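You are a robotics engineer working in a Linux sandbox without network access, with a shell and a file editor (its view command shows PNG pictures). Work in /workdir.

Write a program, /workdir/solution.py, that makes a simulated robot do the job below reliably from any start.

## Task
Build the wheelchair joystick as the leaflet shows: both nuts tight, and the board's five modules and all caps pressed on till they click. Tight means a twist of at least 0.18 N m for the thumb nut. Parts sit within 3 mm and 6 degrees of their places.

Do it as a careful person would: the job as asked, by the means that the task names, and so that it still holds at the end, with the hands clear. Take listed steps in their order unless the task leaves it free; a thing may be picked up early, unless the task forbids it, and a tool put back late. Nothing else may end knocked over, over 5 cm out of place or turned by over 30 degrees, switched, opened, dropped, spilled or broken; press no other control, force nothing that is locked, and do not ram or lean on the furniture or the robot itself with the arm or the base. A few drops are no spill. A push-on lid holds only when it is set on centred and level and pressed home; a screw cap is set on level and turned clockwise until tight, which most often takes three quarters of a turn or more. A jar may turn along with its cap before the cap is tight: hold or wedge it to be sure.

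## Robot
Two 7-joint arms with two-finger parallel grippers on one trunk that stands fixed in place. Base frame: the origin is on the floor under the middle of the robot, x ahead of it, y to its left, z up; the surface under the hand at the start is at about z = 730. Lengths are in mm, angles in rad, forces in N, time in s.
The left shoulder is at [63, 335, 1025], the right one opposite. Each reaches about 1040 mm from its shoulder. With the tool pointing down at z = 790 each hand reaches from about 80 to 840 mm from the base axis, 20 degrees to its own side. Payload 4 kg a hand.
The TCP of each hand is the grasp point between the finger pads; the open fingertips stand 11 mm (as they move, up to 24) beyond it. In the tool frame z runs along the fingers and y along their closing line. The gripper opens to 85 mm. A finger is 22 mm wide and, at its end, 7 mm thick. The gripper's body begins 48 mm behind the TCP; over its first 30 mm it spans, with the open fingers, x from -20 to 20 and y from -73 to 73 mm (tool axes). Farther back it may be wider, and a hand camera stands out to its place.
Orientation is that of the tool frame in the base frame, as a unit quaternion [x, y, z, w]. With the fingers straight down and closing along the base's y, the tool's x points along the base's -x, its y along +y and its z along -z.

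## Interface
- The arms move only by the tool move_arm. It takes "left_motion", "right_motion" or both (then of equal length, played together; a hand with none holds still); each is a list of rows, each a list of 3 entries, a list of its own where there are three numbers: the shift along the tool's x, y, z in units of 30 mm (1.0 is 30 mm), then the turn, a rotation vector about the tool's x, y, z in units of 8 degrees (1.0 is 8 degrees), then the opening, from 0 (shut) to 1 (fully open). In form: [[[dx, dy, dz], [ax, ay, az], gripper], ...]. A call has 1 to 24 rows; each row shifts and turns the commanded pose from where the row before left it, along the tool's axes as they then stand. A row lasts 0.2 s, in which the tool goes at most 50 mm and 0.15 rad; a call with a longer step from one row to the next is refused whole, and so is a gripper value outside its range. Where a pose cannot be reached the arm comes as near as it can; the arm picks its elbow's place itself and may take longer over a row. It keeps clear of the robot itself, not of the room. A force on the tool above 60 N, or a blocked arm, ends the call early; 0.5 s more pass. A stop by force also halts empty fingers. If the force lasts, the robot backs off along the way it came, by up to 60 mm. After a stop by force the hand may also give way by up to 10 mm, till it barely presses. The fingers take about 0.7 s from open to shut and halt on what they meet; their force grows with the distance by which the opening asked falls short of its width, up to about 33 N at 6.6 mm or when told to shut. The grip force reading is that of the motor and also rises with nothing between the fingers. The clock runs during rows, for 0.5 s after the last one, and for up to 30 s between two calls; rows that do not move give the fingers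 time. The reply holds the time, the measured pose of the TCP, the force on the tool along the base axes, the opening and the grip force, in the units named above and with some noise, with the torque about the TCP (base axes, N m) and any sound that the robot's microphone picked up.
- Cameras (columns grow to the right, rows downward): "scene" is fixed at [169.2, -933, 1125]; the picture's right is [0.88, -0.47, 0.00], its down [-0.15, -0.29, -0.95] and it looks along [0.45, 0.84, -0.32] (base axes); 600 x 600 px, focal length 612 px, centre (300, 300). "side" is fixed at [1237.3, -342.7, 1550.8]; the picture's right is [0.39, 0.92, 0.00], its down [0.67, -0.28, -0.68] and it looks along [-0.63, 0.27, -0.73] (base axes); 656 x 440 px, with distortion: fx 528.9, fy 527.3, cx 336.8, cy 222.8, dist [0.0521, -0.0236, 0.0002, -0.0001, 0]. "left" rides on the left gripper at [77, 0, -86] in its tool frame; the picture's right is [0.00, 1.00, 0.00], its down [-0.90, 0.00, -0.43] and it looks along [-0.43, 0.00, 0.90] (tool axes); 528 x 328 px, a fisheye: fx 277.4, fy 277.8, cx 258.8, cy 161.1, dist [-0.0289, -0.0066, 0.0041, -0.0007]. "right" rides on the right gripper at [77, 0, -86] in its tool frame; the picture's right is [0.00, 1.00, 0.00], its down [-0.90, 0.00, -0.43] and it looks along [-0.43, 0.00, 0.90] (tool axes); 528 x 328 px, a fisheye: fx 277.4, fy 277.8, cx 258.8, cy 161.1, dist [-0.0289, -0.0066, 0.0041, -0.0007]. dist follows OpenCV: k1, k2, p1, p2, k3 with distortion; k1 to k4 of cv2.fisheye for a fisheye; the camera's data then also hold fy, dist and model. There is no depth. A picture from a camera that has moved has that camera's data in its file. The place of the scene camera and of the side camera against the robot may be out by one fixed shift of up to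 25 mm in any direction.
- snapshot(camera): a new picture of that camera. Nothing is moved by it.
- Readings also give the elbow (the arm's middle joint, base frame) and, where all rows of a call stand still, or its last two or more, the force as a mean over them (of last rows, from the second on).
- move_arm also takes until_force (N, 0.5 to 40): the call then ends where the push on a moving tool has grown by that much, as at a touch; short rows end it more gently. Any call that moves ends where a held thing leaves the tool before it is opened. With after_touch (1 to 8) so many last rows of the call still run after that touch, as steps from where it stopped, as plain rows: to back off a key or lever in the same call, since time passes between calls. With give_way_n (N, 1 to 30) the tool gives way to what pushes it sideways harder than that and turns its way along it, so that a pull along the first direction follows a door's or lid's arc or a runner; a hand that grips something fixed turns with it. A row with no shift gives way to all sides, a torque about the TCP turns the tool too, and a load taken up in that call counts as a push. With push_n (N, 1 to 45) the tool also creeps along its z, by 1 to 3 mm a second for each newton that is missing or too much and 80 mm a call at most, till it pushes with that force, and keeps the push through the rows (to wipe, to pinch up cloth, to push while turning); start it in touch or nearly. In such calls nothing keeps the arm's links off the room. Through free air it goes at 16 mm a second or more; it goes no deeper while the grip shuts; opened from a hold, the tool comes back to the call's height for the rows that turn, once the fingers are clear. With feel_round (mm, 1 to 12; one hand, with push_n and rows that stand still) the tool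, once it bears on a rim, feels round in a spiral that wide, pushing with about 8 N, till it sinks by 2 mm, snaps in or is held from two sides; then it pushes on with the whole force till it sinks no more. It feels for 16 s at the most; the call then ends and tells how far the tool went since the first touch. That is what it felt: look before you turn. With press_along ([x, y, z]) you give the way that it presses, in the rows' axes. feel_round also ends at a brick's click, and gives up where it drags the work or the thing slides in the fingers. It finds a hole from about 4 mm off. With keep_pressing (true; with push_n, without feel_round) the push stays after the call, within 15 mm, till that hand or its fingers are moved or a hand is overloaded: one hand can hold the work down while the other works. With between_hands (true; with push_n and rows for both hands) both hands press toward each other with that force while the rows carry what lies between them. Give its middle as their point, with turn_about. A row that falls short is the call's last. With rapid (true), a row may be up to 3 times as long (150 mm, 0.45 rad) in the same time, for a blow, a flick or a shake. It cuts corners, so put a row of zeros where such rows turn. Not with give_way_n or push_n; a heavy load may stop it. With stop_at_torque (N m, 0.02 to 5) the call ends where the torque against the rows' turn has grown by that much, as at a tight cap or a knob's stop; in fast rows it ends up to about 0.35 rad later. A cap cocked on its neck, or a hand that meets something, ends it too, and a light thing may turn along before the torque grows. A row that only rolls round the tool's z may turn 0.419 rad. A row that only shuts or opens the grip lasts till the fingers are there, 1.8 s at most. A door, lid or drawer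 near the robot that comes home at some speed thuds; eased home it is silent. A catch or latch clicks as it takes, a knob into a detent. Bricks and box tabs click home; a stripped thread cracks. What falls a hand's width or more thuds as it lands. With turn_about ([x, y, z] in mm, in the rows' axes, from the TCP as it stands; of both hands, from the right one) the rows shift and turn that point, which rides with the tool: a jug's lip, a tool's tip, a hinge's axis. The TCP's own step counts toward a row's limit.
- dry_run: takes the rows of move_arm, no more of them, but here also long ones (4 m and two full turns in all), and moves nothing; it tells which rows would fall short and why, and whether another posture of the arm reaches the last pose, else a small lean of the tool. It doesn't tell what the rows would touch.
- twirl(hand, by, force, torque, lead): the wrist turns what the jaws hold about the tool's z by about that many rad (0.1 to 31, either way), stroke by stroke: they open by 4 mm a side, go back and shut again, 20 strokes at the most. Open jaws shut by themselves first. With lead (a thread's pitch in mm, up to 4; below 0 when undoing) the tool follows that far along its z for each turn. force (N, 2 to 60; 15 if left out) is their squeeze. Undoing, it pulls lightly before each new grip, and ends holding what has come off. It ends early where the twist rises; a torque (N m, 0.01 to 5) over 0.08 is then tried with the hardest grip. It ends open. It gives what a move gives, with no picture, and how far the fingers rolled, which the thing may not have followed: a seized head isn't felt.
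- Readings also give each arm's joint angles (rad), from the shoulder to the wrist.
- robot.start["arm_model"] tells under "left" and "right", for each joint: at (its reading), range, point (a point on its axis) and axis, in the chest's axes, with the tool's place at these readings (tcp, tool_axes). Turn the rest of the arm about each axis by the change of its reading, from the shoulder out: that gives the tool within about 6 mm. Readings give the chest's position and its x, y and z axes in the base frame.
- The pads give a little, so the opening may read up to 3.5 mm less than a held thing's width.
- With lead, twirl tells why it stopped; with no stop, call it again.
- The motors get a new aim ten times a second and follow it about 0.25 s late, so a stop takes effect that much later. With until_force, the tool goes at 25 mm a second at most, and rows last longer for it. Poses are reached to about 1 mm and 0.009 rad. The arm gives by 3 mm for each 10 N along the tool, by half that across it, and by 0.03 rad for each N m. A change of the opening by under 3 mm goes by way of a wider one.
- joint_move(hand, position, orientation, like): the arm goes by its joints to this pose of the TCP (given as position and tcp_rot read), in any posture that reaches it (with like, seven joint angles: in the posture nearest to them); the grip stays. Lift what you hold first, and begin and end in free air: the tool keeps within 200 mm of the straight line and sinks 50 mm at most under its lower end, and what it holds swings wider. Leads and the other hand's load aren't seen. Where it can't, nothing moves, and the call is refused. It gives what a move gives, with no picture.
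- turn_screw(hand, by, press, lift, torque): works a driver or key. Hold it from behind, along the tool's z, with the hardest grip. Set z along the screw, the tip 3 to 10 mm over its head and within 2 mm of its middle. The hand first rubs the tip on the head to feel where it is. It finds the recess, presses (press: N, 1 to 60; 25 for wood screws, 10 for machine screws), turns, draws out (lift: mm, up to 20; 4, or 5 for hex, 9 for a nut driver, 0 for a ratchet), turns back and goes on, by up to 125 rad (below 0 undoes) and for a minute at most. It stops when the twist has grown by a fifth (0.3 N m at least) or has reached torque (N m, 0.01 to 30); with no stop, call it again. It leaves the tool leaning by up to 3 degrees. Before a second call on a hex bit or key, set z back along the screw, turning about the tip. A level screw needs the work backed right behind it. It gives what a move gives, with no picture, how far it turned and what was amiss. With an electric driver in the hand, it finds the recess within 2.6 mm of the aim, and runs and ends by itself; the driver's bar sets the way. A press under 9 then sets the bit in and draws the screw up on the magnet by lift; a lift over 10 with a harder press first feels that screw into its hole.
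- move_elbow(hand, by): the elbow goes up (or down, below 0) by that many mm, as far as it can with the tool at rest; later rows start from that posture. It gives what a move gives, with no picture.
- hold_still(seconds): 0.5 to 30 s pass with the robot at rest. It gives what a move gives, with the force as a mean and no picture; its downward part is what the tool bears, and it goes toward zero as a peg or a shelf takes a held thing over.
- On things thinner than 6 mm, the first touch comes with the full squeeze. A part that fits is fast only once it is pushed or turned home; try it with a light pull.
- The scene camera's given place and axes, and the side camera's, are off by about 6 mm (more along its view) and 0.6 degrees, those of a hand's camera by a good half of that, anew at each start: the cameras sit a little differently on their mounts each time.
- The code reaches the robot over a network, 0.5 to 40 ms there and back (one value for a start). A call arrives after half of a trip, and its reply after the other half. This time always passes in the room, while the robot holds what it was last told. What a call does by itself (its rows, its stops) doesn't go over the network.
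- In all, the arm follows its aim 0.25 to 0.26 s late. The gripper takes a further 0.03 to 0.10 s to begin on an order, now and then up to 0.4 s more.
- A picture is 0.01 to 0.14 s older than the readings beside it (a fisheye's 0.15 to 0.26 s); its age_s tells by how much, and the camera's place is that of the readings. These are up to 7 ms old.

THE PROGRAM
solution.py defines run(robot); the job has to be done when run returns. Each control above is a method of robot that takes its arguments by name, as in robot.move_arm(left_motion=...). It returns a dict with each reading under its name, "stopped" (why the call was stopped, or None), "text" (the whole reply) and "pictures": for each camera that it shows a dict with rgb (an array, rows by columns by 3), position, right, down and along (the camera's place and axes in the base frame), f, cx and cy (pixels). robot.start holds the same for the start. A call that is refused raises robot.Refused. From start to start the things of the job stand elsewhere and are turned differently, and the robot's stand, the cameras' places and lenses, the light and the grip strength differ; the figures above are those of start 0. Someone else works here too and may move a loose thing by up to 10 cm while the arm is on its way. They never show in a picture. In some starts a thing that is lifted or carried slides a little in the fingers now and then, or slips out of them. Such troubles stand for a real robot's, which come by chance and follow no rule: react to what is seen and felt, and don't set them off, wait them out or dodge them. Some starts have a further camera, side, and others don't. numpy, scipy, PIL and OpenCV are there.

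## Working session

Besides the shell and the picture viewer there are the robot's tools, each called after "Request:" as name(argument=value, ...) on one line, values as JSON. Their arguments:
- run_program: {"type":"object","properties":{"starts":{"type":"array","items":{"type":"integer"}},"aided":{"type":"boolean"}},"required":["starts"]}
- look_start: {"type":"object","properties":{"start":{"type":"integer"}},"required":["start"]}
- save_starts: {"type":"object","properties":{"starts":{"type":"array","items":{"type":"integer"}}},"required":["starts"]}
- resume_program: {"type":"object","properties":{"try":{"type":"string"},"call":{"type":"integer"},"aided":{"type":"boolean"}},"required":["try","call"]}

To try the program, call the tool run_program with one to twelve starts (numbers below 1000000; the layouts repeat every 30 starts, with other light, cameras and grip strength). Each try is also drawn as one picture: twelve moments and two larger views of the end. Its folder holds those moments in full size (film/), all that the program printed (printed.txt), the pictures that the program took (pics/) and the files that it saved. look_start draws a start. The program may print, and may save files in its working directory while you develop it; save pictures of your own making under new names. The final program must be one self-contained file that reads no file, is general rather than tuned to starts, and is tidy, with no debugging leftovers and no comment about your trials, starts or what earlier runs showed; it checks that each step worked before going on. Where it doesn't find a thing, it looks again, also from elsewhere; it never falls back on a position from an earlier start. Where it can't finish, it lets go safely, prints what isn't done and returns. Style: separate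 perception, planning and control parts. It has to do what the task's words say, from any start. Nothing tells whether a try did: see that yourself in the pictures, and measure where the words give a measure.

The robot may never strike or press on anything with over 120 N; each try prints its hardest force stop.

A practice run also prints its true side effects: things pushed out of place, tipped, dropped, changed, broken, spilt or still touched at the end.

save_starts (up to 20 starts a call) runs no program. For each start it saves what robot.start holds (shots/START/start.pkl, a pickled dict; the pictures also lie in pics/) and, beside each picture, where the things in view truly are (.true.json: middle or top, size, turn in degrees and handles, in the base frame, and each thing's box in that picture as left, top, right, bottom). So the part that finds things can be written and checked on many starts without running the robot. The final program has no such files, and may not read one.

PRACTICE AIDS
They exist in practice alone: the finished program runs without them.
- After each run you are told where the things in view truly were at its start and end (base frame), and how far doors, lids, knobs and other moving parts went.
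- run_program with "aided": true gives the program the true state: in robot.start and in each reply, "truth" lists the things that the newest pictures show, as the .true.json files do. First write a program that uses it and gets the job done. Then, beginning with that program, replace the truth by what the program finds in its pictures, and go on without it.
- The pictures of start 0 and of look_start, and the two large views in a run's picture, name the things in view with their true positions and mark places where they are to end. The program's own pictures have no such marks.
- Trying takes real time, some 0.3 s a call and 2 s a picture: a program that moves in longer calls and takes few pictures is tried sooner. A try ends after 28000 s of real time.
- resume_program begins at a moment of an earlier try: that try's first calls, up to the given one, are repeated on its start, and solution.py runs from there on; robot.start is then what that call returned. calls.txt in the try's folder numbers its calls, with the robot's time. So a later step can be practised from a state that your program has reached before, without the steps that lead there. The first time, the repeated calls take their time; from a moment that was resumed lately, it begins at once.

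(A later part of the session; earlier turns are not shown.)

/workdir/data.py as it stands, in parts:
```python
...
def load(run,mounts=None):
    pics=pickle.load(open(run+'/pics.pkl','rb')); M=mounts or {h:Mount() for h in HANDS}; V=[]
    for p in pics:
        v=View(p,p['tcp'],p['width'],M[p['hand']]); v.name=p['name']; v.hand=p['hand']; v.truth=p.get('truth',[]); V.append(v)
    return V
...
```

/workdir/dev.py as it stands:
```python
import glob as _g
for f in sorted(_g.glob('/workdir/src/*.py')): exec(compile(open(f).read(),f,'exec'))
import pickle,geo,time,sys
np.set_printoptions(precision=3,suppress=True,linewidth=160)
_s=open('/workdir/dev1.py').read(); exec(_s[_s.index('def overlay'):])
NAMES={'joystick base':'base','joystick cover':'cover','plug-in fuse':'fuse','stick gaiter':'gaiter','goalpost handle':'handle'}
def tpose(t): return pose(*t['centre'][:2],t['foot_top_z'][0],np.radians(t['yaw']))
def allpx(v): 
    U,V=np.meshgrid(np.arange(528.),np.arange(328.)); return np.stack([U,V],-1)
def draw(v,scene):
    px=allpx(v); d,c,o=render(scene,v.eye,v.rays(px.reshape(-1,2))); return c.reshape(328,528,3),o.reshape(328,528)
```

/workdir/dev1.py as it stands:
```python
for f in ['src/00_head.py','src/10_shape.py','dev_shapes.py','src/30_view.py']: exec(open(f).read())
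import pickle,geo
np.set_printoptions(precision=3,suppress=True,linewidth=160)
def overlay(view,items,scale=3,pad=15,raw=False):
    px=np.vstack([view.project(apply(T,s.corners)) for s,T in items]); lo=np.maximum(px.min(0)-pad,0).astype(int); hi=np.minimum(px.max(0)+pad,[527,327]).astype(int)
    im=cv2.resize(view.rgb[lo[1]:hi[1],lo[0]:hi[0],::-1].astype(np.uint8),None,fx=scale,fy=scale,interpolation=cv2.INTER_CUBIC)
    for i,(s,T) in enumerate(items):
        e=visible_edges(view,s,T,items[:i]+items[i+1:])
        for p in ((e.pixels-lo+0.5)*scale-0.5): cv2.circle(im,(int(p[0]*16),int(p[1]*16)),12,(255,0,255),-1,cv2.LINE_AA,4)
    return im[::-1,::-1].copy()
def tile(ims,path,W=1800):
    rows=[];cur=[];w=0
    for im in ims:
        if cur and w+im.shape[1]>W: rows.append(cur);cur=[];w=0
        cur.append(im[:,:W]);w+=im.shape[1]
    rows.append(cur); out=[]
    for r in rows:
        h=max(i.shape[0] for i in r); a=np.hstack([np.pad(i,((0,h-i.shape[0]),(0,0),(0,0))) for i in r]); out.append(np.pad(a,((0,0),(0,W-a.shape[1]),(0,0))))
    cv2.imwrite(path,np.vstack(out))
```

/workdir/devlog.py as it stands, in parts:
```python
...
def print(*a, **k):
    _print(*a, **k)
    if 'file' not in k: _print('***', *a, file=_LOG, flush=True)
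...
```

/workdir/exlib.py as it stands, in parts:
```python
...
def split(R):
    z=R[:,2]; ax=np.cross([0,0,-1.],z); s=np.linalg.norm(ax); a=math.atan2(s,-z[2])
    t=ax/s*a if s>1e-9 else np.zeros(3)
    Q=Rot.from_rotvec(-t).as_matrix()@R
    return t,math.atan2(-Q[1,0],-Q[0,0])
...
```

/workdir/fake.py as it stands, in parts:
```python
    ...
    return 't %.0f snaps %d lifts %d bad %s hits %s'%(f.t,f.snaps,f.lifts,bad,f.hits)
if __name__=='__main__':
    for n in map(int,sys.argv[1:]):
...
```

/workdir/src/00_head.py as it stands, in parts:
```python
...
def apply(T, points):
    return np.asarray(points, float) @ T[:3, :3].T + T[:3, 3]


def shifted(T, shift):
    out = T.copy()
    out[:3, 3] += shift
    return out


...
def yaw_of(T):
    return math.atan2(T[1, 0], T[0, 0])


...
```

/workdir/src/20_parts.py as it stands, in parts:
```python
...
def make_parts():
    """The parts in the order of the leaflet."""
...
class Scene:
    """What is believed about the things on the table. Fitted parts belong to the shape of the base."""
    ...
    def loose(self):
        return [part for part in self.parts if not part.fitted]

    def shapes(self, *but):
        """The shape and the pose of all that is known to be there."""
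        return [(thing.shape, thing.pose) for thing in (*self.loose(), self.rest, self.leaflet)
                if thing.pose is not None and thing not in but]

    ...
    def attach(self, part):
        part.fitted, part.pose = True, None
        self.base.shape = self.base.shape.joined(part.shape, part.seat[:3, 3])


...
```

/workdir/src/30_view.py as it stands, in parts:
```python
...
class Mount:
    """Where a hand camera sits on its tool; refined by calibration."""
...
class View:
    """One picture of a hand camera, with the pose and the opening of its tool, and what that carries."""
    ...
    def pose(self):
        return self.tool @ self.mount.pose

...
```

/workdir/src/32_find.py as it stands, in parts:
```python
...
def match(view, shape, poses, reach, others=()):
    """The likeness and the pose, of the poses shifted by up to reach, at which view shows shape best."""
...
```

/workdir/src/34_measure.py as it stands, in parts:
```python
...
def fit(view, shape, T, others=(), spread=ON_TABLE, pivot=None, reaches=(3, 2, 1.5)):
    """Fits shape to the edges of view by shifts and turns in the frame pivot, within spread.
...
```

```bash
cd /workdir; head -c 9000 runs/012_start1/log.txt | cut -c1-220
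```

```text
#1 t4 r survey.overview.travel.move r17  p[540.1 -420.7 1060.0] y-1.57 w85.2 F[0.0 -0.0 -0.2] Tz0.02  
#2 t4 PIC 0 right survey.overview.look
#3 t8 l survey.overview.travel.move r17  p[519.8 -39.1 1059.1] y1.57 w85.2 F[0.1 -0.0 0.2] Tz0.01  
#4 t8 PIC 1 left survey.overview.look
#5 t11 l survey.overview.travel.move r11  p[579.9 189.5 1059.8] y1.57 w85.2 F[-0.1 0.5 -0.2] Tz0.02  
#6 t11 PIC 2 left survey.overview.look
#7 t14 l survey.overview.travel.move r11  p[539.3 420.5 1061.7] y1.57 w85.2 F[0.0 0.3 -0.2] Tz0.03  
#8 t14 PIC 3 left survey.overview.look
#9 t16 r survey.overview.travel.move r11  p[579.5 -189.9 1058.7] y-1.57 w85.2 F[0.4 0.2 0.2] Tz0.01  
#10 t16 PIC 4 right survey.overview.look
#11 t19 r survey.overview.travel.move r11  p[518.9 39.7 1061.0] y-1.57 w85.2 F[-0.1 0.4 -0.1] Tz0.00  
#12 t19 PIC 5 right survey.overview.look
   > search missing [] cpu 44.6
#13 t52 r survey.travel.move r11  p[619.8 -60.2 879.9] y-1.05 w85.2 F[0.1 0.4 -0.5] Tz0.00  
#14 t52 PIC 6 right survey.look
#15 t56 r survey.travel.move r20  p[619.8 -60.2 879.3] y3.14 w85.2 F[-0.3 -0.2 0.1] Tz0.00  
#16 t56 PIC 7 right survey.look
#17 t60 r survey.travel.move r17  p[619.7 -60.1 879.5] y1.58 w85.2 F[-0.1 0.1 -0.1] Tz0.01  
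#18 t60 PIC 8 right survey.look
   > calibrate residual 0.34 mount [-1.6 0.1 -2.9] [-0.62 0.32 -0.23] cpu 3.5
#19 t69 r survey.use.park.travel.move r20  p[399.6 -520.1 979.9] y-2.20 w85.2 F[0.1 0.1 -0.3] Tz0.00  
#20 t71 l survey.travel.move r10  p[499.8 359.3 879.6] y1.57 w85.2 F[-0.1 -0.0 -0.2] Tz0.01  
#21 t71 PIC 9 left survey.look
#22 t76 l survey.travel.move r20  p[499.8 360.1 879.9] y-2.62 w85.2 F[0.1 0.1 -0.0] Tz0.00  
#23 t76 PIC 10 left survey.look
#24 t80 l survey.travel.move r17  p[499.1 359.9 879.8] y-1.05 w85.2 F[0.1 -0.4 0.0] Tz-0.01  
#25 t80 PIC 11 left survey.look
   > calibrate residual 0.22 mount [0.8 -1.5 -7.6] [-0.07 0.56 0.20] cpu 1.6
   > plan_transfer stick unit left cost 0.0 open 24.0  cpu 0.1
#26 t82 l pick.travel.move r1  p[499.1 359.9 879.8] y-1.05 w85.2 F[-0.2 0.1 -0.2] Tz-0.02  
#27 t84 l pick.travel.move r6  p[528.0 387.6 864.7] y-1.23 w24.1 F[0.3 -0.2 -0.1] Tz0.00  
#28 t84 PIC 12 left pick.look
   > locate stick unit [528.8 387.2 730.0] yaw 20.1 lean 0.0 moved [-0.2 -0.3] TRUE stick unit [529 387] z730 yaw 109 tilt 0 cpu 0.2
   > review [] cpu 0.1
   > plan_transfer stick unit left cost 0.0 open 24.0  cpu 0.1
#29 t86 l pick.travel.move r5  p[529.0 387.8 829.5] y-1.22 w24.1 F[0.2 0.1 -0.6] Tz-0.01  
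#30 t88 l pick.advance r9 until_force=4 p[530.0 386.0 784.3] y-1.22 w23.4 F[-0.4 -0.3 0.7] Tz-0.03  
#31 t90 l pick.move r4  p[529.6 387.2 785.5] y-1.22 w24.0 F[0.1 0.3 -0.1] Tz0.03  
#32 t90 PIC 13 left pick.look
   > locate stick unit [529.2 386.8 730.0] yaw 19.7 lean 0.0 moved [0.4 -0.5] TRUE stick unit [529 387] z730 yaw 109 tilt 0 cpu 0.2
#33 t91 l pick.set_opening r2  p[529.6 387.3 785.5] y-1.22 w9.9 F[-0.2 -0.1 0.3] Tz0.03  
#34 t92 l pick.move r2  p[528.7 387.2 808.0] y-1.22 w9.9 F[-0.3 0.0 -0.9] Tz0.01  
#35 t97 l fit.seat.aim.travel.move r21  p[616.9 -16.8 825.5] y-1.70 w9.9 F[0.3 0.1 -0.8] Tz-0.02  
#36 t97 PIC 14 left fit.seat.aim.look
   > locate base [614.0 -35.3 730.0] yaw -97.3 lean 0.0 moved [0.1 -0.0] TRUE joystick base [614 -35] z730 yaw -97 tilt 0 cpu 0.2
   > measure_hold stick unit shift [1.6 0.1 0.7] turn [-0.0 2.1 0.0] share 0.59 cpu 0.0
   > measure_seat stick unit off [0.00 0.00 0.00] [621.0 19.3 740.2] yaw -97.3 lean 0.0 cpu 0.0
#37 t99 l fit.seat.travel.move r6  p[620.7 20.2 811.9] y-1.70 w9.9 F[-0.1 -0.1 -1.0] Tz0.01  
#38 t100 l fit.seat.settle.move r3  p[620.8 20.0 812.3] y-1.70 w9.9 F[-0.1 -0.1 -0.8] Tz-0.01  
#39 t102 l fit.seat.advance r6 until_force=2.5 p[620.6 19.3 800.4] y-1.70 w9.9 F[0.2 -1.0 0.4] Tz0.03  
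#40 t104 l fit.seat.advance r8 until_force=2 p[620.7 19.3 795.7] y-1.70 w9.9 F[0.8 -0.1 0.4] Tz-0.05 STOP stopped in row 7 (left hand): the force on the tool changed by as much as was asked; the commanded pose now lies o
#41 t105 l fit.let_go.set_opening r2  p[620.7 19.3 795.7] y-1.70 w23.5 F[-0.1 -0.3 0.1] Tz0.00  
#42 t107 l fit.withdraw.move r7  p[620.3 18.8 855.9] y-1.70 w23.5 F[0.2 -0.0 0.1] Tz-0.01  
#43 t107 PIC 15 left fit.look
*** Fitted the stick unit.
   > plan_transfer centring cone right cost 1.0 open 37.6  cpu 0.8
#44 t112 l pick.use.park.travel.move r20  p[397.0 520.2 979.8] y2.20 w23.5 F[0.0 -1.4 0.4] Tz0.01  
#45 t113 r pick.travel.move r1  p[399.6 -520.1 979.9] y-2.20 w85.2 F[-0.2 0.1 0.3] Tz0.00  
#46 t117 r pick.travel.move r18  p[724.8 -107.1 817.1] y2.88 w37.6 F[-0.0 0.0 -0.4] Tz-0.01  
#47 t117 PIC 16 right pick.look
   > locate centring cone [726.1 -106.9 730.0] yaw -0.0 lean 0.0 moved [0.1 0.3] TRUE centring cone [726 -107] z730 yaw 33 tilt 0 cpu 0.2
   > review [] cpu 0.1
   > plan_transfer centring cone right cost 1.0 open 37.6  cpu 0.7
#48 t120 r pick.travel.move r6  p[726.0 -106.4 771.5] y2.88 w37.6 F[0.3 -0.0 -0.4] Tz-0.01  
#49 t121 r pick.settle.move r3  p[726.7 -106.7 771.2] y2.88 w37.6 F[0.3 0.0 0.1] Tz0.01  
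#50 t122 r pick.settle.move r3  p[725.5 -107.2 771.5] y2.88 w37.6 F[-0.1 0.2 -0.2] Tz0.04  
#51 t124 r pick.settle.move r3  p[726.8 -106.6 770.5] y2.88 w37.6 F[-0.2 0.1 -0.2] Tz-0.01  
#52 t125 r pick.settle.move r3  p[725.8 -107.2 771.7] y2.88 w37.6 F[-0.0 -0.2 -0.0] Tz0.02  
#53 t126 r pick.advance r4 until_force=4 p[726.0 -106.9 755.8] y2.87 w37.6 F[-1.3 0.6 -1.0] Tz-0.03  
#54 t127 r pick.move r4  p[726.2 -106.9 757.3] y2.88 w37.6 F[0.0 -0.1 -0.2] Tz0.02  
#55 t127 PIC 17 right pick.look
   > locate centring cone None moved   cpu 0.1
*** Setback: the centring cone has been moved.
#56 t128 r recover.set_opening r1  p[726.1 -106.9 757.4] y2.88 w46.1 F[-0.2 0.1 -0.2] Tz0.01  
#57 t130 r recover.withdraw.move r5  p[726.5 -106.7 787.2] y2.88 w46.1 F[0.0 0.1 0.2] Tz-0.04  
#58 t131 r seek.travel.move r3  p[726.2 -107.0 843.2] y2.88 w46.1 F[0.0 0.4 -0.7] Tz-0.03  
#59 t133 r seek.travel.move r9  p[656.5 -107.3 917.1] y3.14 w84.7 F[-0.2 0.1 -0.3] Tz-0.01  
#60 t133 PIC 18 right seek.look
   > search 
        centring cone [726.2 -106.8 730.0] yaw 0.0 lean 0.0 TRUE centring cone [726 -107] z730 yaw 33 tilt 0 cpu 0.1
   > plan_transfer centring cone right cost 1.0 open 37.6  cpu 0.7
#61 t135 r pick.travel.move r1  p[656.5 -107.3 917.1] y3.14 w84.7 F[0.1 0.2 -0.1] Tz-0.04  
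#62 t138 r pick.travel.move r9  p[726.3 -106.8 816.1] y2.88 w38.0 F[0.2 -0.0 -0.6] Tz-0.01  
#63 t138 PIC 19 right pick.look
   > locate centring cone [725.9 -107.0 730.0] yaw 0.0 lean 0.0 moved [-0.4 -0.1] TRUE centring cone [726 -107] z730 yaw 33 tilt 0 cpu 0.2
   > review [] cpu 0.1
   > plan_transfer centring cone right cost 1.0 open 37.6  cpu 0.8
#64 t140 r pick.travel.move r6  p[726.1 -106.6 771.1] y2.88 w38.0 F[0.2 0.1 0.0] Tz-0.01  
#65 t142 r pick.settle.move r3  p[725.7 -107.5 771.1] y2.88 w38.0 F[0.1 0.1 0.3] Tz-0.01  
#66 t143 r pick.advance r3 until_force=4 p[726.5 -106.1 757.1] y2.88 w38.0 F[0.2 0.1 1.1] Tz-0.04  
#67 t144 r pick.move r4  p[725.7 -107.5 756.0] y2.88 w38.0 F[0.1 0.0 0.1] Tz-0.01  
#68 t144 PIC 20 right pick.look
   > locate centring cone None moved   cpu 0.1
*** Setback: the centring cone has been moved.
#69 t145 r recover.set_opening r1  p[725.7 -107.5 756.0] y2.88 w46.0 F[0.1 -0.1 0.1] Tz-0.01  
#70 t147 r recover.withdraw.move r5  p[725.8 -106.9 785.8] y2.88 w46.0 F[-0.1 0.1 0.2] Tz-0.02  
#71 t148 r seek.travel.move r3  p[725.8 -108.0 842.9] y2.88 w46.0 F[0.0 -0.3 -0.2] Tz0.01  
#72 t150 r seek.travel.move r9  p[658.0 -106.5 917.8] y3.14 w85.1 F[-0.1 0.0 -0.1] Tz-0.02  
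#73 t150 PIC 21 right seek.look
   > search 
        centring cone [726.2 -106.6 730.0] yaw 0.0 lean 0.0 TRUE centring cone [726 -107] z730 yaw 33 tilt 0 cpu 0.1
   > plan_transfer centring cone right cost 1.0 open 37.6  cpu 0.8
#74 t152 r pick.travel.move r1  p[658.0 -106.5 917.8] y3.14 w85.1 F[0.4 0.2 0.1] Tz-0.01  
#75 t154 r pick.travel.move r9  p[725.6 -106.6 816.9] y2.88 w37.3 F[0.3 -0.1 -0.3] Tz0.01  
#76 t154 PIC 22 right pick.look
   > locate centring cone [726.0 -106.9 730.0] yaw 0.0 lean 0.0 moved [-0.2 -0.3] TRUE centring cone [726 -107] z730 yaw 33 tilt 0 cpu 0.2
   > review [] cpu 0.1
   > plan_transfer centring cone right cost 1.0 open 37.6  cpu 0.9
#77 t157 r pick.travel.move r6  p[726.4 -106.3 770.1] y2.88 w37.3 F[0.2 0.0 -0.1] Tz-0.02  
#78 t158 r pick.advance r3 until_force=4 p[725.7 -107.8 756.8] y2.88 w37.3 F[-0.1 -0.3 0.6] Tz0.00  
#79 t160 r pick.move r4  p[726.3 -106.5 756.6] y2.88 w37.3 F[0.2 -0.0 -0.1] Tz-0.02  
#80 t160 PIC 23 right pick.look
   > locate centring cone None moved   cpu 0.2
*** Setback: the centring cone has been moved.
#81 t161 r recover.set_opening r1  p[726.3 -106.5 756.8] y2.88 w45.0 F[0.3 -0.3 0.3] Tz-0.01  
#82 t162 r recover.withdraw.move r5  p[725.2 -106.7 786.8] y2.88 w45.0 F[-0.0 0.2 0.2] Tz0.02  
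#83 t164 r seek.travel.move r3  p[725.5 -106.9 842.5] y2.88 w45.0 F[0.2 0.5 -0.5] Tz-0.02  
#84 t166 r seek.travel.move r9  p[657.3 -107.3 918.2] y-3.14 w85.1 F[-0.2 0.3 -0.1] Tz0.0
```

```bash
cd /workdir; head -c 1200 runs/012_start1/calls.txt; cat > rv.py <<'E'
"""loads the views of a run"""
exec(open('/workdir/dev.py').read())
import glob
def rundir(r):
    r=str(r); return r if '/' in r else sorted(glob.glob('/workdir/runs/%s_start%s'%(('*',r) if '_' not in r else tuple(r.split('_')))))[-1]
def views(r):
    out=[]; f=open(rundir(r)+'/views.pkl','rb'); parts={p.name:p for p in make_parts()}
    while True:
        try: p=pickle.load(f)
        except Exception: break
        p['rgb']=cv2.imdecode(p['rgb'],1); m=Mount(); m.pose=p['mount']
        v=View(p,p['tcp'],p['width'],m,[(parts[p['load'][0]].shape,p['load'][1])] if p['load'] else [])
        v.raw=p; v.name=p['name']; v.hand=p['hand']; v.truth=p['truth']; v.i=len(out); out.append(v)
    return out
def scene_of(v):
    sc=Scene()
    for p in (*sc.parts,sc.rest,sc.leaflet): p.pose=v.raw['belief'].get(p.name)
    for p in sc.parts:
        if p.name in v.raw['fitted']: sc.attach(p)
    return sc
def img(v,label=None,crop=None):
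    im=v.rgb[::-1,::-1,::-1].astype(np.uint8).copy()
    if crop: x0,y0,x1,y1,s=crop; im=cv2.resize(im[y0:y1,x0:x1],None,fx=s,fy=s,interpolation=cv2.INTER_CUBIC)
    cv2.putText(im,label or '%d %s'%(v.i,v.name[-28:]),(5,im.shape[0]-8),0,0.5,(0,0,255),1,cv2.LINE_AA); return im
if __name__=='__main__' and len(sys.argv)>1 and sys.argv[0]=='rv.py':
    ims=[]; crop=None
    for a in sys.argv[1:]:
        if a.startswith('c='): crop=tuple(map(int,a[2:].split(','))); continue
        r,idx=a.split(':'); V=views(r); ims+=[img(V[int(i)],'%s:%s %s'%(r,i,V[int(i)].name[-22:]),crop) for i in idx.split(',')]
    tile(ims,'/workdir/tmp/a.png',1600)
E
grep -n "PIC\|\*\*\*\|locate" runs/012_start3/log.txt | sed -n 22,75p | cut -c1-170;  grep -n "PIC\|\*\*\*\|locate" runs/012_start4/log.txt | sed -n 66,80p | cut -c1-170
```

```text
1 4.1 s move_arm
2 4.1 s snapshot
3 8.0 s move_arm
4 8.0 s snapshot
5 10.8 s move_arm
6 10.8 s snapshot
7 13.6 s move_arm
8 13.6 s snapshot
9 16.3 s move_arm
10 16.3 s snapshot
11 19.1 s move_arm
12 19.1 s snapshot
13 51.8 s move_arm
14 51.8 s snapshot
15 56.4 s move_arm
16 56.4 s snapshot
17 60.4 s move_arm
18 60.4 s snapshot
19 68.6 s move_arm
20 71.3 s move_arm
21 71.3 s snapshot
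22 75.9 s move_arm
23 75.9 s snapshot
24 79.8 s move_arm
25 79.8 s snapshot
26 82.3 s move_arm
27 84.1 s move_arm
28 84.1 s snapshot
29 86.0 s move_arm
30 88.4 s move_arm
31 89.7 s move_arm
32 89.7 s snapshot
33 91.2 s move_arm
34 92.2 s move_arm
35 97.1 s move_arm
36 97.1 s snapshot
37 99.2 s move_arm
38 100.3 s move_arm
39 102.0 s move_arm
40 103.8 s move_arm
41 105.0 s move_arm
42 106.9 s move_arm
43 106.9 s snapshot
44 112.3 s move_arm
45 113.1 s move_arm
46 117.3 s move_arm
47 117.3 s snapshot
48 120.1 s move_arm
49 121.2 s move_arm
50 122.3 s move_arm
51 123.5 s move_arm
52 124.6 s move_arm
53 125.9 s move_arm
54 127.2 s move_arm
55 127.2 s snapshot
56 128.3 s move_arm
57 129.8 s move_arm
58 131.0 s move_arm
59 133.4 s move_arm
60 133.4 s snapshot
61 135.2 s move_arm
62 137.6 s move_arm
63 137.6 s66:   > locate centring cone [488.5 -67.2 730.0] yaw -0.1 lean 0.0 moved [0.1 0.2] TRUE centring cone [489 -67] z730 yaw -153 tilt 0 cpu 0.2
72:#56 t133 PIC 17 left pick.look
73:   > locate centring cone [488.7 -67.6 730.0] yaw -0.1 lean 0.0 moved [0.2 -0.4] TRUE centring cone [489 -67] z730 yaw -153 tilt 0 cpu 0.2
77:#60 t140 PIC 18 left fit.seat.aim.look
78:   > locate base [654.0 -45.5 730.0] yaw -92.2 lean 0.0 moved [0.1 0.1] TRUE joystick base [654 -46] z730 yaw -92 tilt 0 cpu 0.3
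89:#69 t155 PIC 19 left fit.look
90:*** Fitted the centring cone.
94:#72 t164 PIC 20 left pick.look
95:   > locate circuit board None moved   cpu 0.2
97:*** Setback: the circuit board has been moved.
102:#77 t169 PIC 21 left seek.look
108:#80 t182 PIC 22 left pick.look
109:   > locate circuit board [635.0 256.3 744.0] yaw -102.8 lean 0.0 moved [-0.1 0.5] TRUE circuit board [635 256] z744 yaw -103 tilt 0 cpu 0.4
115:#84 t193 PIC 23 left pick.look
116:   > locate circuit board [634.8 255.6 744.0] yaw -102.8 lean 0.0 moved [-0.2 -0.7] TRUE circuit board [635 256] z744 yaw -103 tilt 0 cpu 0.4
127:#94 t214 PIC 24 right pick.look
128:   > locate circuit board [549.7 20.1 730.0] yaw -102.9 lean 0.0 moved [-0.3 0.3] TRUE circuit board [550 20] z730 yaw -103 tilt 0 cpu 0.3
137:#101 t221 PIC 25 right pick.look
138:   > locate circuit board None moved   cpu 0.2
139:*** Setback: the circuit board has been moved.
144:#106 t227 PIC 26 right seek.look
151:#110 t238 PIC 27 right pick.look
152:   > locate circuit board [562.4 112.6 730.0] yaw -103.1 lean 0.0 moved [0.3 -0.7] TRUE circuit board [562 113] z730 yaw -103 tilt 0 cpu 0.4
159:#115 t244 PIC 28 right pick.look
160:   > locate circuit board [562.7 111.7 730.0] yaw -103.1 lean 0.0 moved [0.3 -1.0] TRUE circuit board [562 113] z730 yaw -103 tilt 0 cpu 0.4
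162:*** Setback: the fingers did not shut on the circuit board.
168:#121 t251 PIC 29 right pick.look
169:   > locate circuit board [563.3 112.2 730.0] yaw -103.4 lean 0.0 moved [0.7 0.5] TRUE circuit board [563 113] z730 yaw -103 tilt 0 cpu 0.4
175:#125 t256 PIC 30 right pick.look
176:   > locate circuit board [563.3 111.2 730.0] yaw -103.7 lean 0.0 moved [-0.1 -1.1] TRUE circuit board [563 113] z730 yaw -103 tilt 0 cpu 0.3
180:*** Setback: the circuit board slipped out of the fingers.
185:#133 t266 PIC 31 right seek.look
192:#137 t278 PIC 32 right pick.look
193:   > locate circuit board [570.8 19.6 730.0] yaw -97.8 lean 0.0 moved [0.1 -0.1] TRUE circuit board [571 19] z730 yaw -98 tilt 0 cpu 0.3
199:#141 t282 PIC 33 right pick.look
200:   > locate circuit board [570.5 20.4 730.0] yaw -97.9 lean 0.0 moved [-0.3 0.8] TRUE circuit board [571 19] z730 yaw -98 tilt 0 cpu 0.3
202:*** Setback: the fingers did not shut on the circuit board.
208:#147 t290 PIC 34 right pick.look
209:   > locate circuit board [571.9 19.5 730.0] yaw -97.7 lean 0.0 moved [1.4 -0.9] TRUE circuit board [572 19] z730 yaw -98 tilt 0 cpu 0.3
216:#152 t296 PIC 35 right pick.look
217:   > locate circuit board [571.5 20.3 730.0] yaw -97.8 lean 0.0 moved [-0.4 0.9] TRUE circuit board [572 19] z730 yaw -98 tilt 0 cpu 0.4
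219:*** Setback: the fingers did not shut on the circuit board.
225:#158 t303 PIC 36 right pick.look
226:   > locate circuit board [572.9 20.0 730.0] yaw -97.6 lean 0.0 moved [1.3 -0.3] TRUE circuit board [573 20] z730 yaw -98 tilt 0 cpu 0.3
232:#162 t308 PIC 37 right pick.look
233:   > locate circuit board [572.4 21.2 730.0] yaw -97.6 lean 0.0 moved [-0.4 1.2] TRUE circuit board [573 20] z730 yaw -98 tilt 0 cpu 0.4
235:*** Setback: the fingers did not shut on the circuit board.
241:#168 t315 PIC 38 right pick.look
242:   > locate circuit board [572.9 20.4 730.0] yaw -97.2 lean 0.0 moved [0.4 -0.8] TRUE circuit board [573 20] z730 yaw -97 tilt 0 cpu 0.4
252:#176 t325 PIC 39 right pick.look
253:   > locate circuit board [572.8 21.0 730.0] yaw -97.3 lean 0.0 moved [-0.1 0.6] TRUE circuit board [573 20] z730 yaw -97 tilt 0 cpu 0.4
255:*** Setback: the fingers did not shut on the circuit board.
256:*** Stopped: the circuit board could not be fitted.
257:*** time 326 calls 177 pics 40 cpu 100
238:   > locate radio module [613.8 386.9 730.0] yaw 34.4 lean 0.0 moved [0.2 -0.2] TRUE radio module [614 387] z730 yaw 34 tilt 0 cpu 0.4
246:#178 t337 PIC 39 left pick.look
247:   > locate radio module None moved   cpu 0.6
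248:*** Setback: the radio module has been moved.
253:#183 t343 PIC 40 left seek.look
259:#186 t346 PIC 41 left pick.look
260:   > locate radio module [613.7 386.7 730.0] yaw 33.7 lean 0.0 moved [0.1 -0.4] TRUE radio module [614 387] z730 yaw 34 tilt 0 cpu 0.4
270:#194 t356 PIC 42 left pick.look
271:   > locate radio module None moved   cpu 0.5
272:*** Setback: the radio module has been moved.
277:#199 t362 PIC 43 left seek.look
283:#202 t366 PIC 44 left pick.look
284:   > locate radio module [613.7 386.8 730.0] yaw 33.8 lean 0.0 moved [-0.1 -0.3] TRUE radio module [614 387] z730 yaw 34 tilt 0 cpu 0.4
292:#208 t373 PIC 45 left pick.look
293:   > locate radio module None moved   cpu 0.6
```

```bash
cd /workdir; python3 rv.py 012_1:16,17 012_2:17 012_3:17,20,25,28,33 012_4:39 ; sed -n 152,166p runs/012_start3/log.txt | cut -c1-200; sed -n 172,182p runs/012_start3/log.txt | cut -c1-200
```

```text
   > locate circuit board [562.4 112.6 730.0] yaw -103.1 lean 0.0 moved [0.3 -0.7] TRUE circuit board [562 113] z730 yaw -103 tilt 0 cpu 0.4
   > review [] cpu 0.1
   > plan_transfer circuit board right cost 0.6 open 60.0  cpu 0.0
#111 t241 r pick.travel.move r6  p[563.3 113.8 763.8] y-1.80 w60.2 F[0.0 0.0 -0.5] Tz-0.01  
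#112 t242 r pick.settle.move r3  p[562.0 112.3 764.7] y-1.80 w60.2 F[0.2 -0.1 0.3] Tz0.00  
#113 t243 r pick.advance r3 until_force=4 p[562.3 112.6 752.6] y-1.80 w60.2 F[-0.3 0.1 -0.5] Tz-0.01  
#114 t244 r pick.move r4  p[562.3 112.6 752.5] y-1.80 w60.2 F[-0.3 -0.3 0.0] Tz-0.01  
#115 t244 PIC 28 right pick.look
   > locate circuit board [562.7 111.7 730.0] yaw -103.1 lean 0.0 moved [0.3 -1.0] TRUE circuit board [562 113] z730 yaw -103 tilt 0 cpu 0.4
#116 t246 r pick.set_opening r2  p[563.1 113.8 756.5] y-1.80 w28.9 F[-0.3 0.2 3.4] Tz0.03  
*** Setback: the fingers did not shut on the circuit board.
#117 t247 r recover.set_opening r1  p[563.3 113.8 756.6] y-1.80 w37.0 F[0.1 0.2 0.1] Tz0.00  
#118 t249 r recover.withdraw.move r5  p[562.6 112.7 782.8] y-1.80 w37.0 F[-0.1 -0.1 0.5] Tz-0.01  
   > plan_transfer circuit board right cost 0.6 open 60.0  cpu 0.0
#119 t250 r pick.travel.move r2  p[562.7 112.8 812.4] y-1.80 w37.0 F[0.2 0.2 -0.2] Tz0.02  
#122 t253 r pick.travel.move r6  p[562.8 112.3 764.8] y-1.80 w60.3 F[0.0 0.1 -0.4] Tz-0.02  
#123 t254 r pick.advance r3 until_force=4 p[563.3 112.6 752.8] y-1.81 w60.3 F[-0.3 0.7 0.0] Tz0.01  
#124 t256 r pick.move r4  p[563.7 112.4 751.9] y-1.80 w60.3 F[-0.2 -0.2 -0.1] Tz0.04  
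#125 t256 PIC 30 right pick.look
   > locate circuit board [563.3 111.2 730.0] yaw -103.7 lean 0.0 moved [-0.1 -1.1] TRUE circuit board [563 113] z730 yaw -103 tilt 0 cpu 0.3
#126 t257 r pick.set_opening r2  p[563.5 112.3 751.9] y-1.80 w45.8 F[-0.0 -0.1 0.2] Tz0.00  
#127 t258 r pick.move r2  p[563.5 112.1 774.5] y-1.80 w45.8 F[-0.7 -1.4 -0.2] Tz0.00  
#128 t260 r fit.seat.aim.travel.move r12  p[575.5 -5.1 776.6] y-1.68 w0.0 F[2.1 -2.3 -0.5] Tz-0.03 STOP stopped in row 7 (right hand): the held thing left the tool; the commanded pose is now the measu
*** Setback: the circuit board slipped out of the fingers.
#129 t261 r recover.set_opening r1  p[573.4 -1.3 776.7] y-1.68 w7.9 F[0.1 -0.2 0.1] Tz-0.02  
#130 t263 r recover.withdraw.move r5  p[574.2 -2.2 806.8] y-1.68 w7.9 F[-0.2 -0.1 0.3] Tz0.01  
```

View /workdir/tmp/a.png

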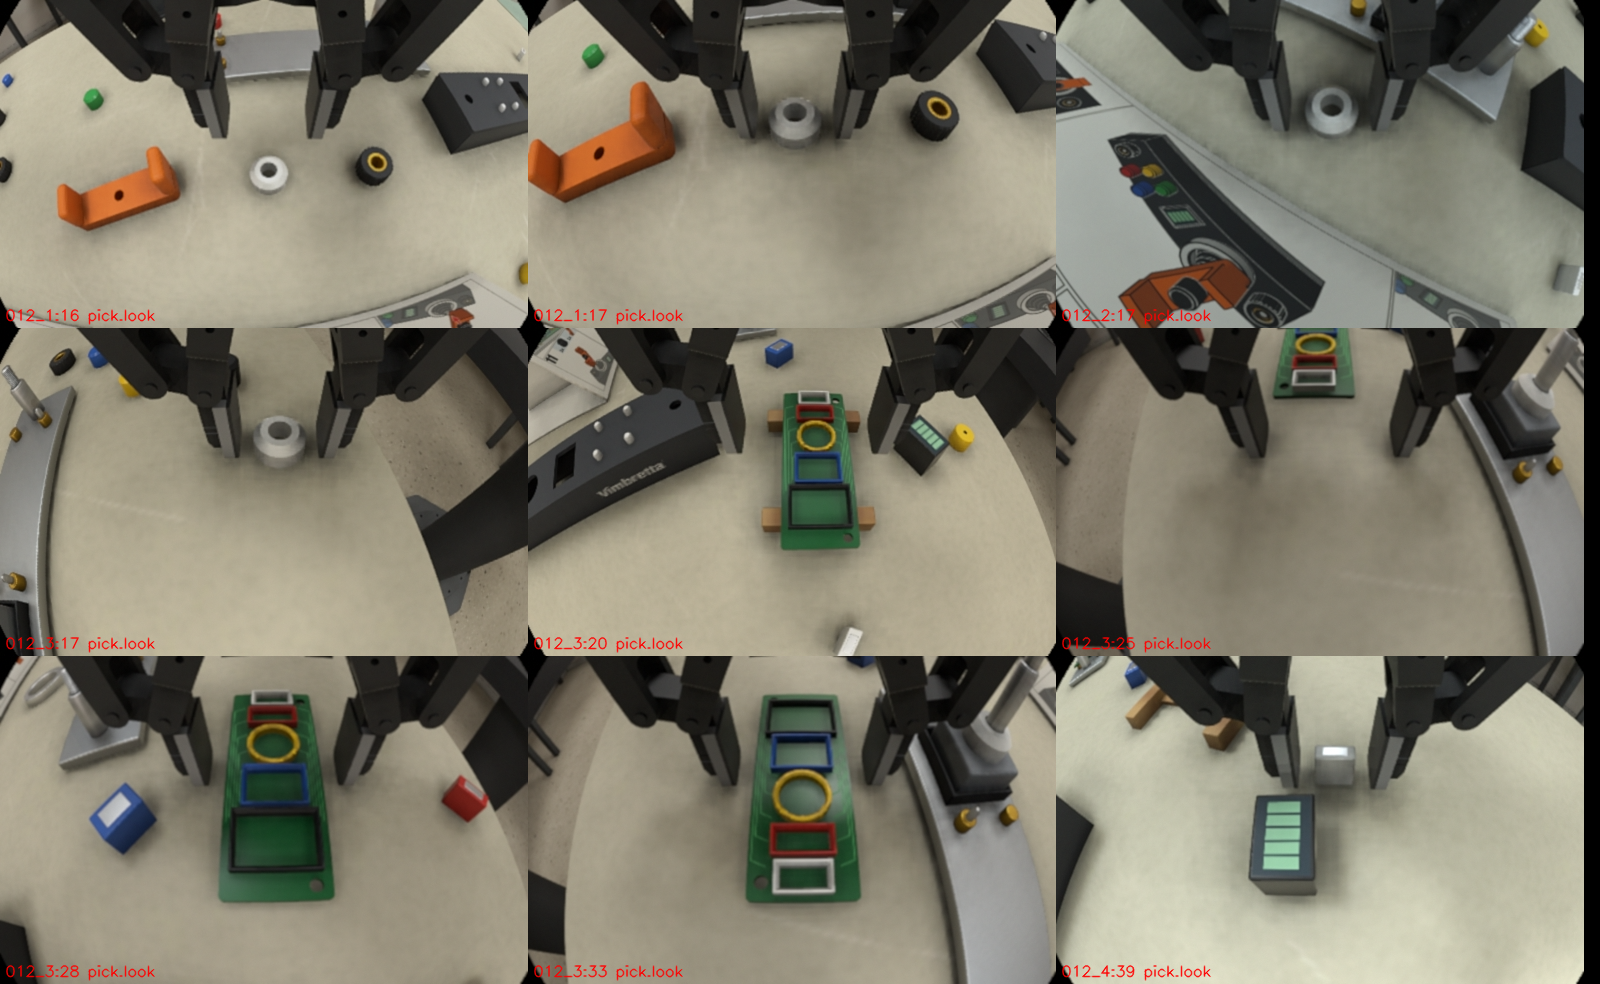

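```bash
cd /workdir; export OMP_NUM_THREADS=1 OPENBLAS_NUM_THREADS=1; cat > t14.py <<'E'
exec(open('rv.py').read())
import builtins
def tscore(v,p,sc,gain):
    old=p.shape.colours.copy(); p.shape.colours=old*gain
    r=match(v,p.shape,[p.pose],14,sc.shapes(p)); p.shape.colours=old; return r
for r in sys.argv[1:]:
    for v in views(r):
        if v.name!='pick.look': continue
        sc=scene_of(v); p=min((p for p in sc.loose() if p.pose is not None),key=lambda p:math.dist(p.pose[:2,3],v.tool[:2,3]))
        out=[tscore(v,p,sc,g) for g in (1,0.85,0.72)]
        T,share=fit(v,p.shape,p.pose,sc.shapes(p))
        off=[fit(v,p.shape,shifted(p.pose,d),sc.shapes(p))[1] for d in apply(pose(yaw=yaw_of(v.tool)),[(40,0,0),(-12,0,0),(0,6,0)])]
        print(r,v.i,'%-14s h%3.0f'%(p.name,v.tool[2,3]-730),'scores',np.round([o[0] for o in out],2),'share %.2f'%share,(T-p.pose)[:2,3].round(1),'off',np.round(off,2),'z',p.pose[2,3])
E
python3 t14.py 012_3 012_4 | head -50;  python3 t14.py 012_1 012_2 | awk 'NR<6||(NR>20&&NR<27)'
```

```text
012_3 12 stick unit     h135 scores [0.9  0.89 0.83] share 0.83 [ 0.2 -0.3] off [0.1  0.21 0.51] z 730.0
012_3 13 stick unit     h 54 scores [0.77 0.83 0.85] share 0.81 [ 0.2 -0.6] off [0.03 0.4  0.42] z 730.0000000000148
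012_3 16 centring cone  h 86 scores [0.83 0.62 0.4 ] share 0.75 [0.1 0.2] off [0.   0.18 0.13] z 730.0
012_3 17 centring cone  h 26 scores [0.73 0.68 0.58] share 0.55 [ 0.2 -0.4] off [0.   0.1  0.22] z 730.0000000000292
012_3 20 circuit board  h 83 scores [0.67 0.7  0.72] share 0.15 [-0.3 -0.7] off [0.12 0.16 0.19] z 730.0
012_3 22 circuit board  h 91 scores [0.93 0.94 0.93] share 0.84 [-0.1  0.5] off [0.2  0.34 0.39] z 744.0
012_3 23 circuit board  h 32 scores [0.88 0.91 0.92] share 0.77 [-0.2 -0.6] off [0.16 0.32 0.36] z 744.0000000013639
012_3 24 circuit board  h 84 scores [0.91 0.9  0.88] share 0.73 [-0.3  0.3] off [0.25 0.36 0.3 ] z 730.0
012_3 25 circuit board  h 22 scores [0.29 0.3  0.3 ] share 0.05 [-1.5 -0.9] off [0.   0.08 0.03] z 730.0000000009686
012_3 27 circuit board  h 83 scores [0.95 0.96 0.96] share 0.82 [ 0.3 -0.5] off [0.2  0.37 0.3 ] z 730.0
012_3 28 circuit board  h 22 scores [0.91 0.93 0.94] share 0.58 [ 0.2 -0.2] off [0.1  0.26 0.23] z 730.0000000013047
012_3 29 circuit board  h 82 scores [0.94 0.95 0.95] share 0.74 [0.6 0.4] off [0.21 0.34 0.26] z 730.0000000021103
012_3 30 circuit board  h 22 scores [0.91 0.93 0.94] share 0.53 [ 0.3 -0.1] off [0.12 0.24 0.26] z 730.0000000032038
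012_3 32 circuit board  h 83 scores [0.92 0.91 0.89] share 0.76 [ 0.1 -0.1] off [0.24 0.35 0.36] z 730.0
012_3 33 circuit board  h 23 scores [0.89 0.9  0.89] share 0.57 [-0.3  0.1] off [0.15 0.23 0.2 ] z 730.0000000010554
012_3 34 circuit board  h 82 scores [0.91 0.9  0.88] share 0.76 [ 1.4 -0.9] off [0.24 0.35 0.34] z 730.0000000021683
012_3 35 circuit board  h 22 scores [0.89 0.9  0.89] share 0.48 [-0.3  0.2] off [0.12 0.23 0.21] z 730.0000000031584
012_3 36 circuit board  h 81 scores [0.91 0.9  0.89] share 0.76 [ 1.3 -0.4] off [0.24 0.33 0.39] z 730.0000000042505
012_3 37 circuit board  h 23 scores [0.9  0.9  0.89] share 0.50 [-0.5  0.5] off [0.13 0.21 0.2 ] z 730.0000000052795
012_3 38 circuit board  h 82 scores [0.9  0.9  0.88] share 0.76 [ 0.4 -0.7] off [0.23 0.34 0.34] z 730.0000000063359
012_3 39 circuit board  h 23 scores [0.89 0.9  0.9 ] share 0.54 [-0.2  0.1] off [0.13 0.24 0.22] z 730.0000000073985
012_4 12 stick unit     h132 scores [0.87 0.83 0.77] share 0.87 [0.6 0.1] off [0.08 0.35 0.34] z 730.0
012_4 13 stick unit     h 55 scores [0.75 0.85 0.9 ] share 0.74 [ 0.8 -0.2] off [0.11 0.2  0.37] z 730.0000000000331
012_4 16 centring cone  h 86 scores [0.87 0.69 0.49] share 0.22 [ 0.1 -0.6] off [0.   0.12 0.26] z 730.0
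012_4 17 centring cone  h 27 scores [0.81 0.73 0.6 ] share 0.61 [-0.1 -0.2] off [0.   0.09 0.2 ] z 730.0000000000285
012_4 20 circuit board  h 95 scores [0.85 0.85 0.83] share 0.40 [0.5 0.5] off [0.19 0.18 0.31] z 744.0
012_4 21 circuit board  h 32 scores [0.82 0.83 0.83] share 0.79 [ 0.1 -0.1] off [0.21 0.3  0.35] z 744.0000000012857
012_4 24 buzzer         h 94 scores [0.98 0.96 0.93] share 0.96 [ 0.1 -0.4] off [0.   0.12 0.12] z 730.0
012_4 25 buzzer         h 31 scores [0.92 0.95 0.95] share 0.73 [-0.2 -0.3] off [0.   0.13 0.09] z 729.999999999948
012_4 28 fuse           h 96 scores [0.97 0.95 0.93] share 0.94 [-1.2 -0.9] off [0.   0.14 0.38] z 730.0
012_4 29 fuse           h 32 scores [0.93 0.94 0.94] share 0.88 [-0.2  0.1] off [0.   0.09 0.33] z 729.9999999999768
012_4 32 radio module   h 92 scores [0.89 0.77 0.61] share 0.32 [ 0.6 -0.9] off [0.02 0.13 0.22] z 730.0
012_4 33 radio module   h 33 scores [0.64 0.68 0.7 ] share 0.29 [-0.4 -0.2] off [0.08 0.15 0.25] z 729.9999999999944
012_4 35 radio module   h 89 scores [0.82 0.66 0.48] share 0.70 [0.2 0. ] off [0.04 0.07 0.29] z 730.0
012_4 36 radio module   h 34 scores [0.64 0.69 0.71] share 0.47 [ 0.6 -0.2] off [0.07 0.15 0.29] z 729.9999999999802
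012_4 38 radio module   h 93 scores [0.87 0.72 0.54] share 0.90 [ 0.2 -0.2] off [0.03 0.17 0.42] z 730.0
012_4 39 radio module   h 32 scores [0.65 0.7  0.72] share 0.25 [-0.3 -0.1] off [0.08 0.12 0.34] z 729.9999999999833
012_4 41 radio module   h 93 scores [0.88 0.76 0.59] share 0.83 [ 0.1 -0.4] off [0.06 0.13 0.39] z 730.0
012_4 42 radio module   h 32 scores [0.63 0.68 0.71] share 0.35 [ 0.1 -0.2] off [0.08 0.14 0.23] z 729.9999999999976
012_4 44 radio module   h 95 scores [0.87 0.74 0.57] share 0.90 [-0.1 -0.3] off [0.06 0.26 0.43] z 730.0
012_4 45 radio module   h 32 scores [0.62 0.67 0.72] share 0.24 [-0.4 -0. ] off [0.07 0.12 0.23] z 729.9999999999858
012_4 47 radio module   h 95 scores [0.87 0.74 0.57] share 0.82 [ 0.  -0.5] off [0.02 0.15 0.49] z 730.0
012_4 48 radio module   h 32 scores [0.63 0.67 0.71] share 0.25 [ 0.  -0.3] off [0.07 0.17 0.21] z 729.9999999999852
012_4 50 radio module   h 91 scores [0.89 0.77 0.6 ] share 0.88 [-0.4 -0.2] off [0.04 0.16 0.42] z 730.0
012_4 51 radio module   h 33 scores [0.65 0.68 0.71] share 0.27 [0.  0.1] off [0.12 0.17 0.12] z 729.9999999999869
012_4 53 radio module   h 93 scores [0.88 0.77 0.6 ] share 0.95 [ 0.1 -0.2] off [0.01 0.26 0.55] z 730.0
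012_4 54 radio module   h 33 scores [0.64 0.68 0.71] share 0.28 [-0.7 -0.1] off [0.07 0.11 0.18] z 729.999999999989
012_4 56 radio module   h 93 scores [0.88 0.78 0.62] share 0.90 [-0.6 -0.2] off [0.02 0.29 0.5 ] z 730.0
012_4 57 radio module   h 32 scores [0.62 0.66 0.7 ] share 0.39 [ 0.4 -0.2] off [0.07 0.15 0.24] z 729.9999999999989
012_1 12 stick unit     h135 scores [0.91 0.88 0.82] share 0.88 [-0.2 -0.3] off [0.24 0.3  0.52] z 730.0
012_1 13 stick unit     h 56 scores [0.77 0.86 0.89] share 0.89 [ 0.4 -0.5] off [0.11 0.35 0.54] z 730.0000000000863
012_1 16 centring cone  h 87 scores [0.86 0.66 0.44] share 0.85 [0.1 0.3] off [0.   0.16 0.16] z 730.0
012_1 17 centring cone  h 27 scores [0.63 0.69 0.69] share 0.58 [-0.3  0. ] off [0.   0.1  0.14] z 730.0000000000548
012_1 19 centring cone  h 86 scores [0.86 0.67 0.46] share 0.82 [-0.4 -0.1] off [0.   0.15 0.22] z 730.0
012_2 12 stick unit     h135 scores [0.88 0.86 0.81] share 0.88 [ 2.1 -1.7] off [0.05 0.32 0.35] z 730.0
012_2 13 stick unit     h 56 scores [0.72 0.83 0.88] share 0.72 [ 0.4 -0.5] off [0.04 0.22 0.43] z 729.9999999999835
012_2 16 centring cone  h104 scores [0.83 0.6  0.37] share 0.28 [-0.2  0.6] off [0.   0.15 0.11] z 730.0
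012_2 17 centring cone  h 28 scores [0.63 0.6  0.6 ] share 0.60 [-0.4 -0.2] off [0.   0.11 0.17] z 730.000000000008
012_2 19 centring cone  h107 scores [0.85 0.63 0.4 ] share 0.96 [-0.  -0.3] off [0.   0.22 0.17] z 730.0
012_2 20 centring cone  h 29 scores [0.63 0.6  0.61] share 0.60 [-0.4 -0. ] off [0.   0.1  0.16] z 730.0000000000105
```

```bash
cd /workdir; export OMP_NUM_THREADS=1 OPENBLAS_NUM_THREADS=1; cat > t15.py <<'E'
exec(open('rv.py').read())
ims=[]
for a in sys.argv[1:]:
    r,idx=a.split(':'); V=views(r)
    for i in idx.split(','):
        v=V[int(i)]; sc=scene_of(v); p=min((p for p in sc.loose() if p.pose is not None),key=lambda p:math.dist(p.pose[:2,3],v.tool[:2,3]))
        T,share=fit(v,p.shape,p.pose,sc.shapes(p)); print(a,i,v.raw.get('age_s'),share)
        ims+=[overlay(v,[(p.shape,T)],5 if p.shape.radius<30 else 2,12)]
tile(ims,'tmp/a.png',1600)
E
python3 t15.py 012_4:16,17,20,32,35,36,39,48 012_2:16,17,19 012_1:16,17; grep -B3 "PIC 16\|PIC 32" runs/012_start4/log.txt | cut -c1-150
```

```text
012_4:16,17,20,32,35,36,39,48 16 0.189 0.21708223006897262
012_4:16,17,20,32,35,36,39,48 17 0.209 0.6092069522794235
012_4:16,17,20,32,35,36,39,48 20 0.191 0.39631800452545435
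012_4:16,17,20,32,35,36,39,48 32 0.196 0.31827918646389297
012_4:16,17,20,32,35,36,39,48 35 0.184 0.7036488017329225
012_4:16,17,20,32,35,36,39,48 36 0.194 0.46682469910517227
012_4:16,17,20,32,35,36,39,48 39 0.192 0.24719067401656164
012_4:16,17,20,32,35,36,39,48 48 0.195 0.2476968662183932
012_2:16,17,19 16 0.239 0.2751446215527157
012_2:16,17,19 17 0.22 0.6014217105385332
012_2:16,17,19 19 0.247 0.9627565883715903
012_1:16,17 16 0.21 0.8489962550134058
012_1:16,17 17 0.207 0.5779084559740059
#51 t135 r pick.use.park.travel.move r14  p[397.6 -520.0 980.4] y-2.20 w23.8 F[-0.8 0.4 0.6] Tz-0.02  
#52 t136 l pick.travel.move r1  p[397.3 518.3 981.0] y2.20 w85.4 F[0.1 0.2 0.0] Tz-0.02  
#53 t141 l pick.travel.move r22  p[469.8 268.4 816.1] y-1.57 w37.5 F[0.3 0.0 -0.4] Tz0.01  
#54 t141 PIC 16 left pick.look
--
   > plan_transfer radio module left cost 0.0 open 32.0  cpu 0.1
#143 t294 l pick.travel.move r1  p[615.6 -13.5 852.3] y-2.11 w35.2 F[0.4 -0.2 -0.1] Tz-0.01  
#144 t297 l pick.travel.move r14  p[621.9 387.9 821.8] y-2.69 w32.0 F[0.1 0.2 -0.6] Tz0.01  
#145 t297 PIC 32 left pick.look
```

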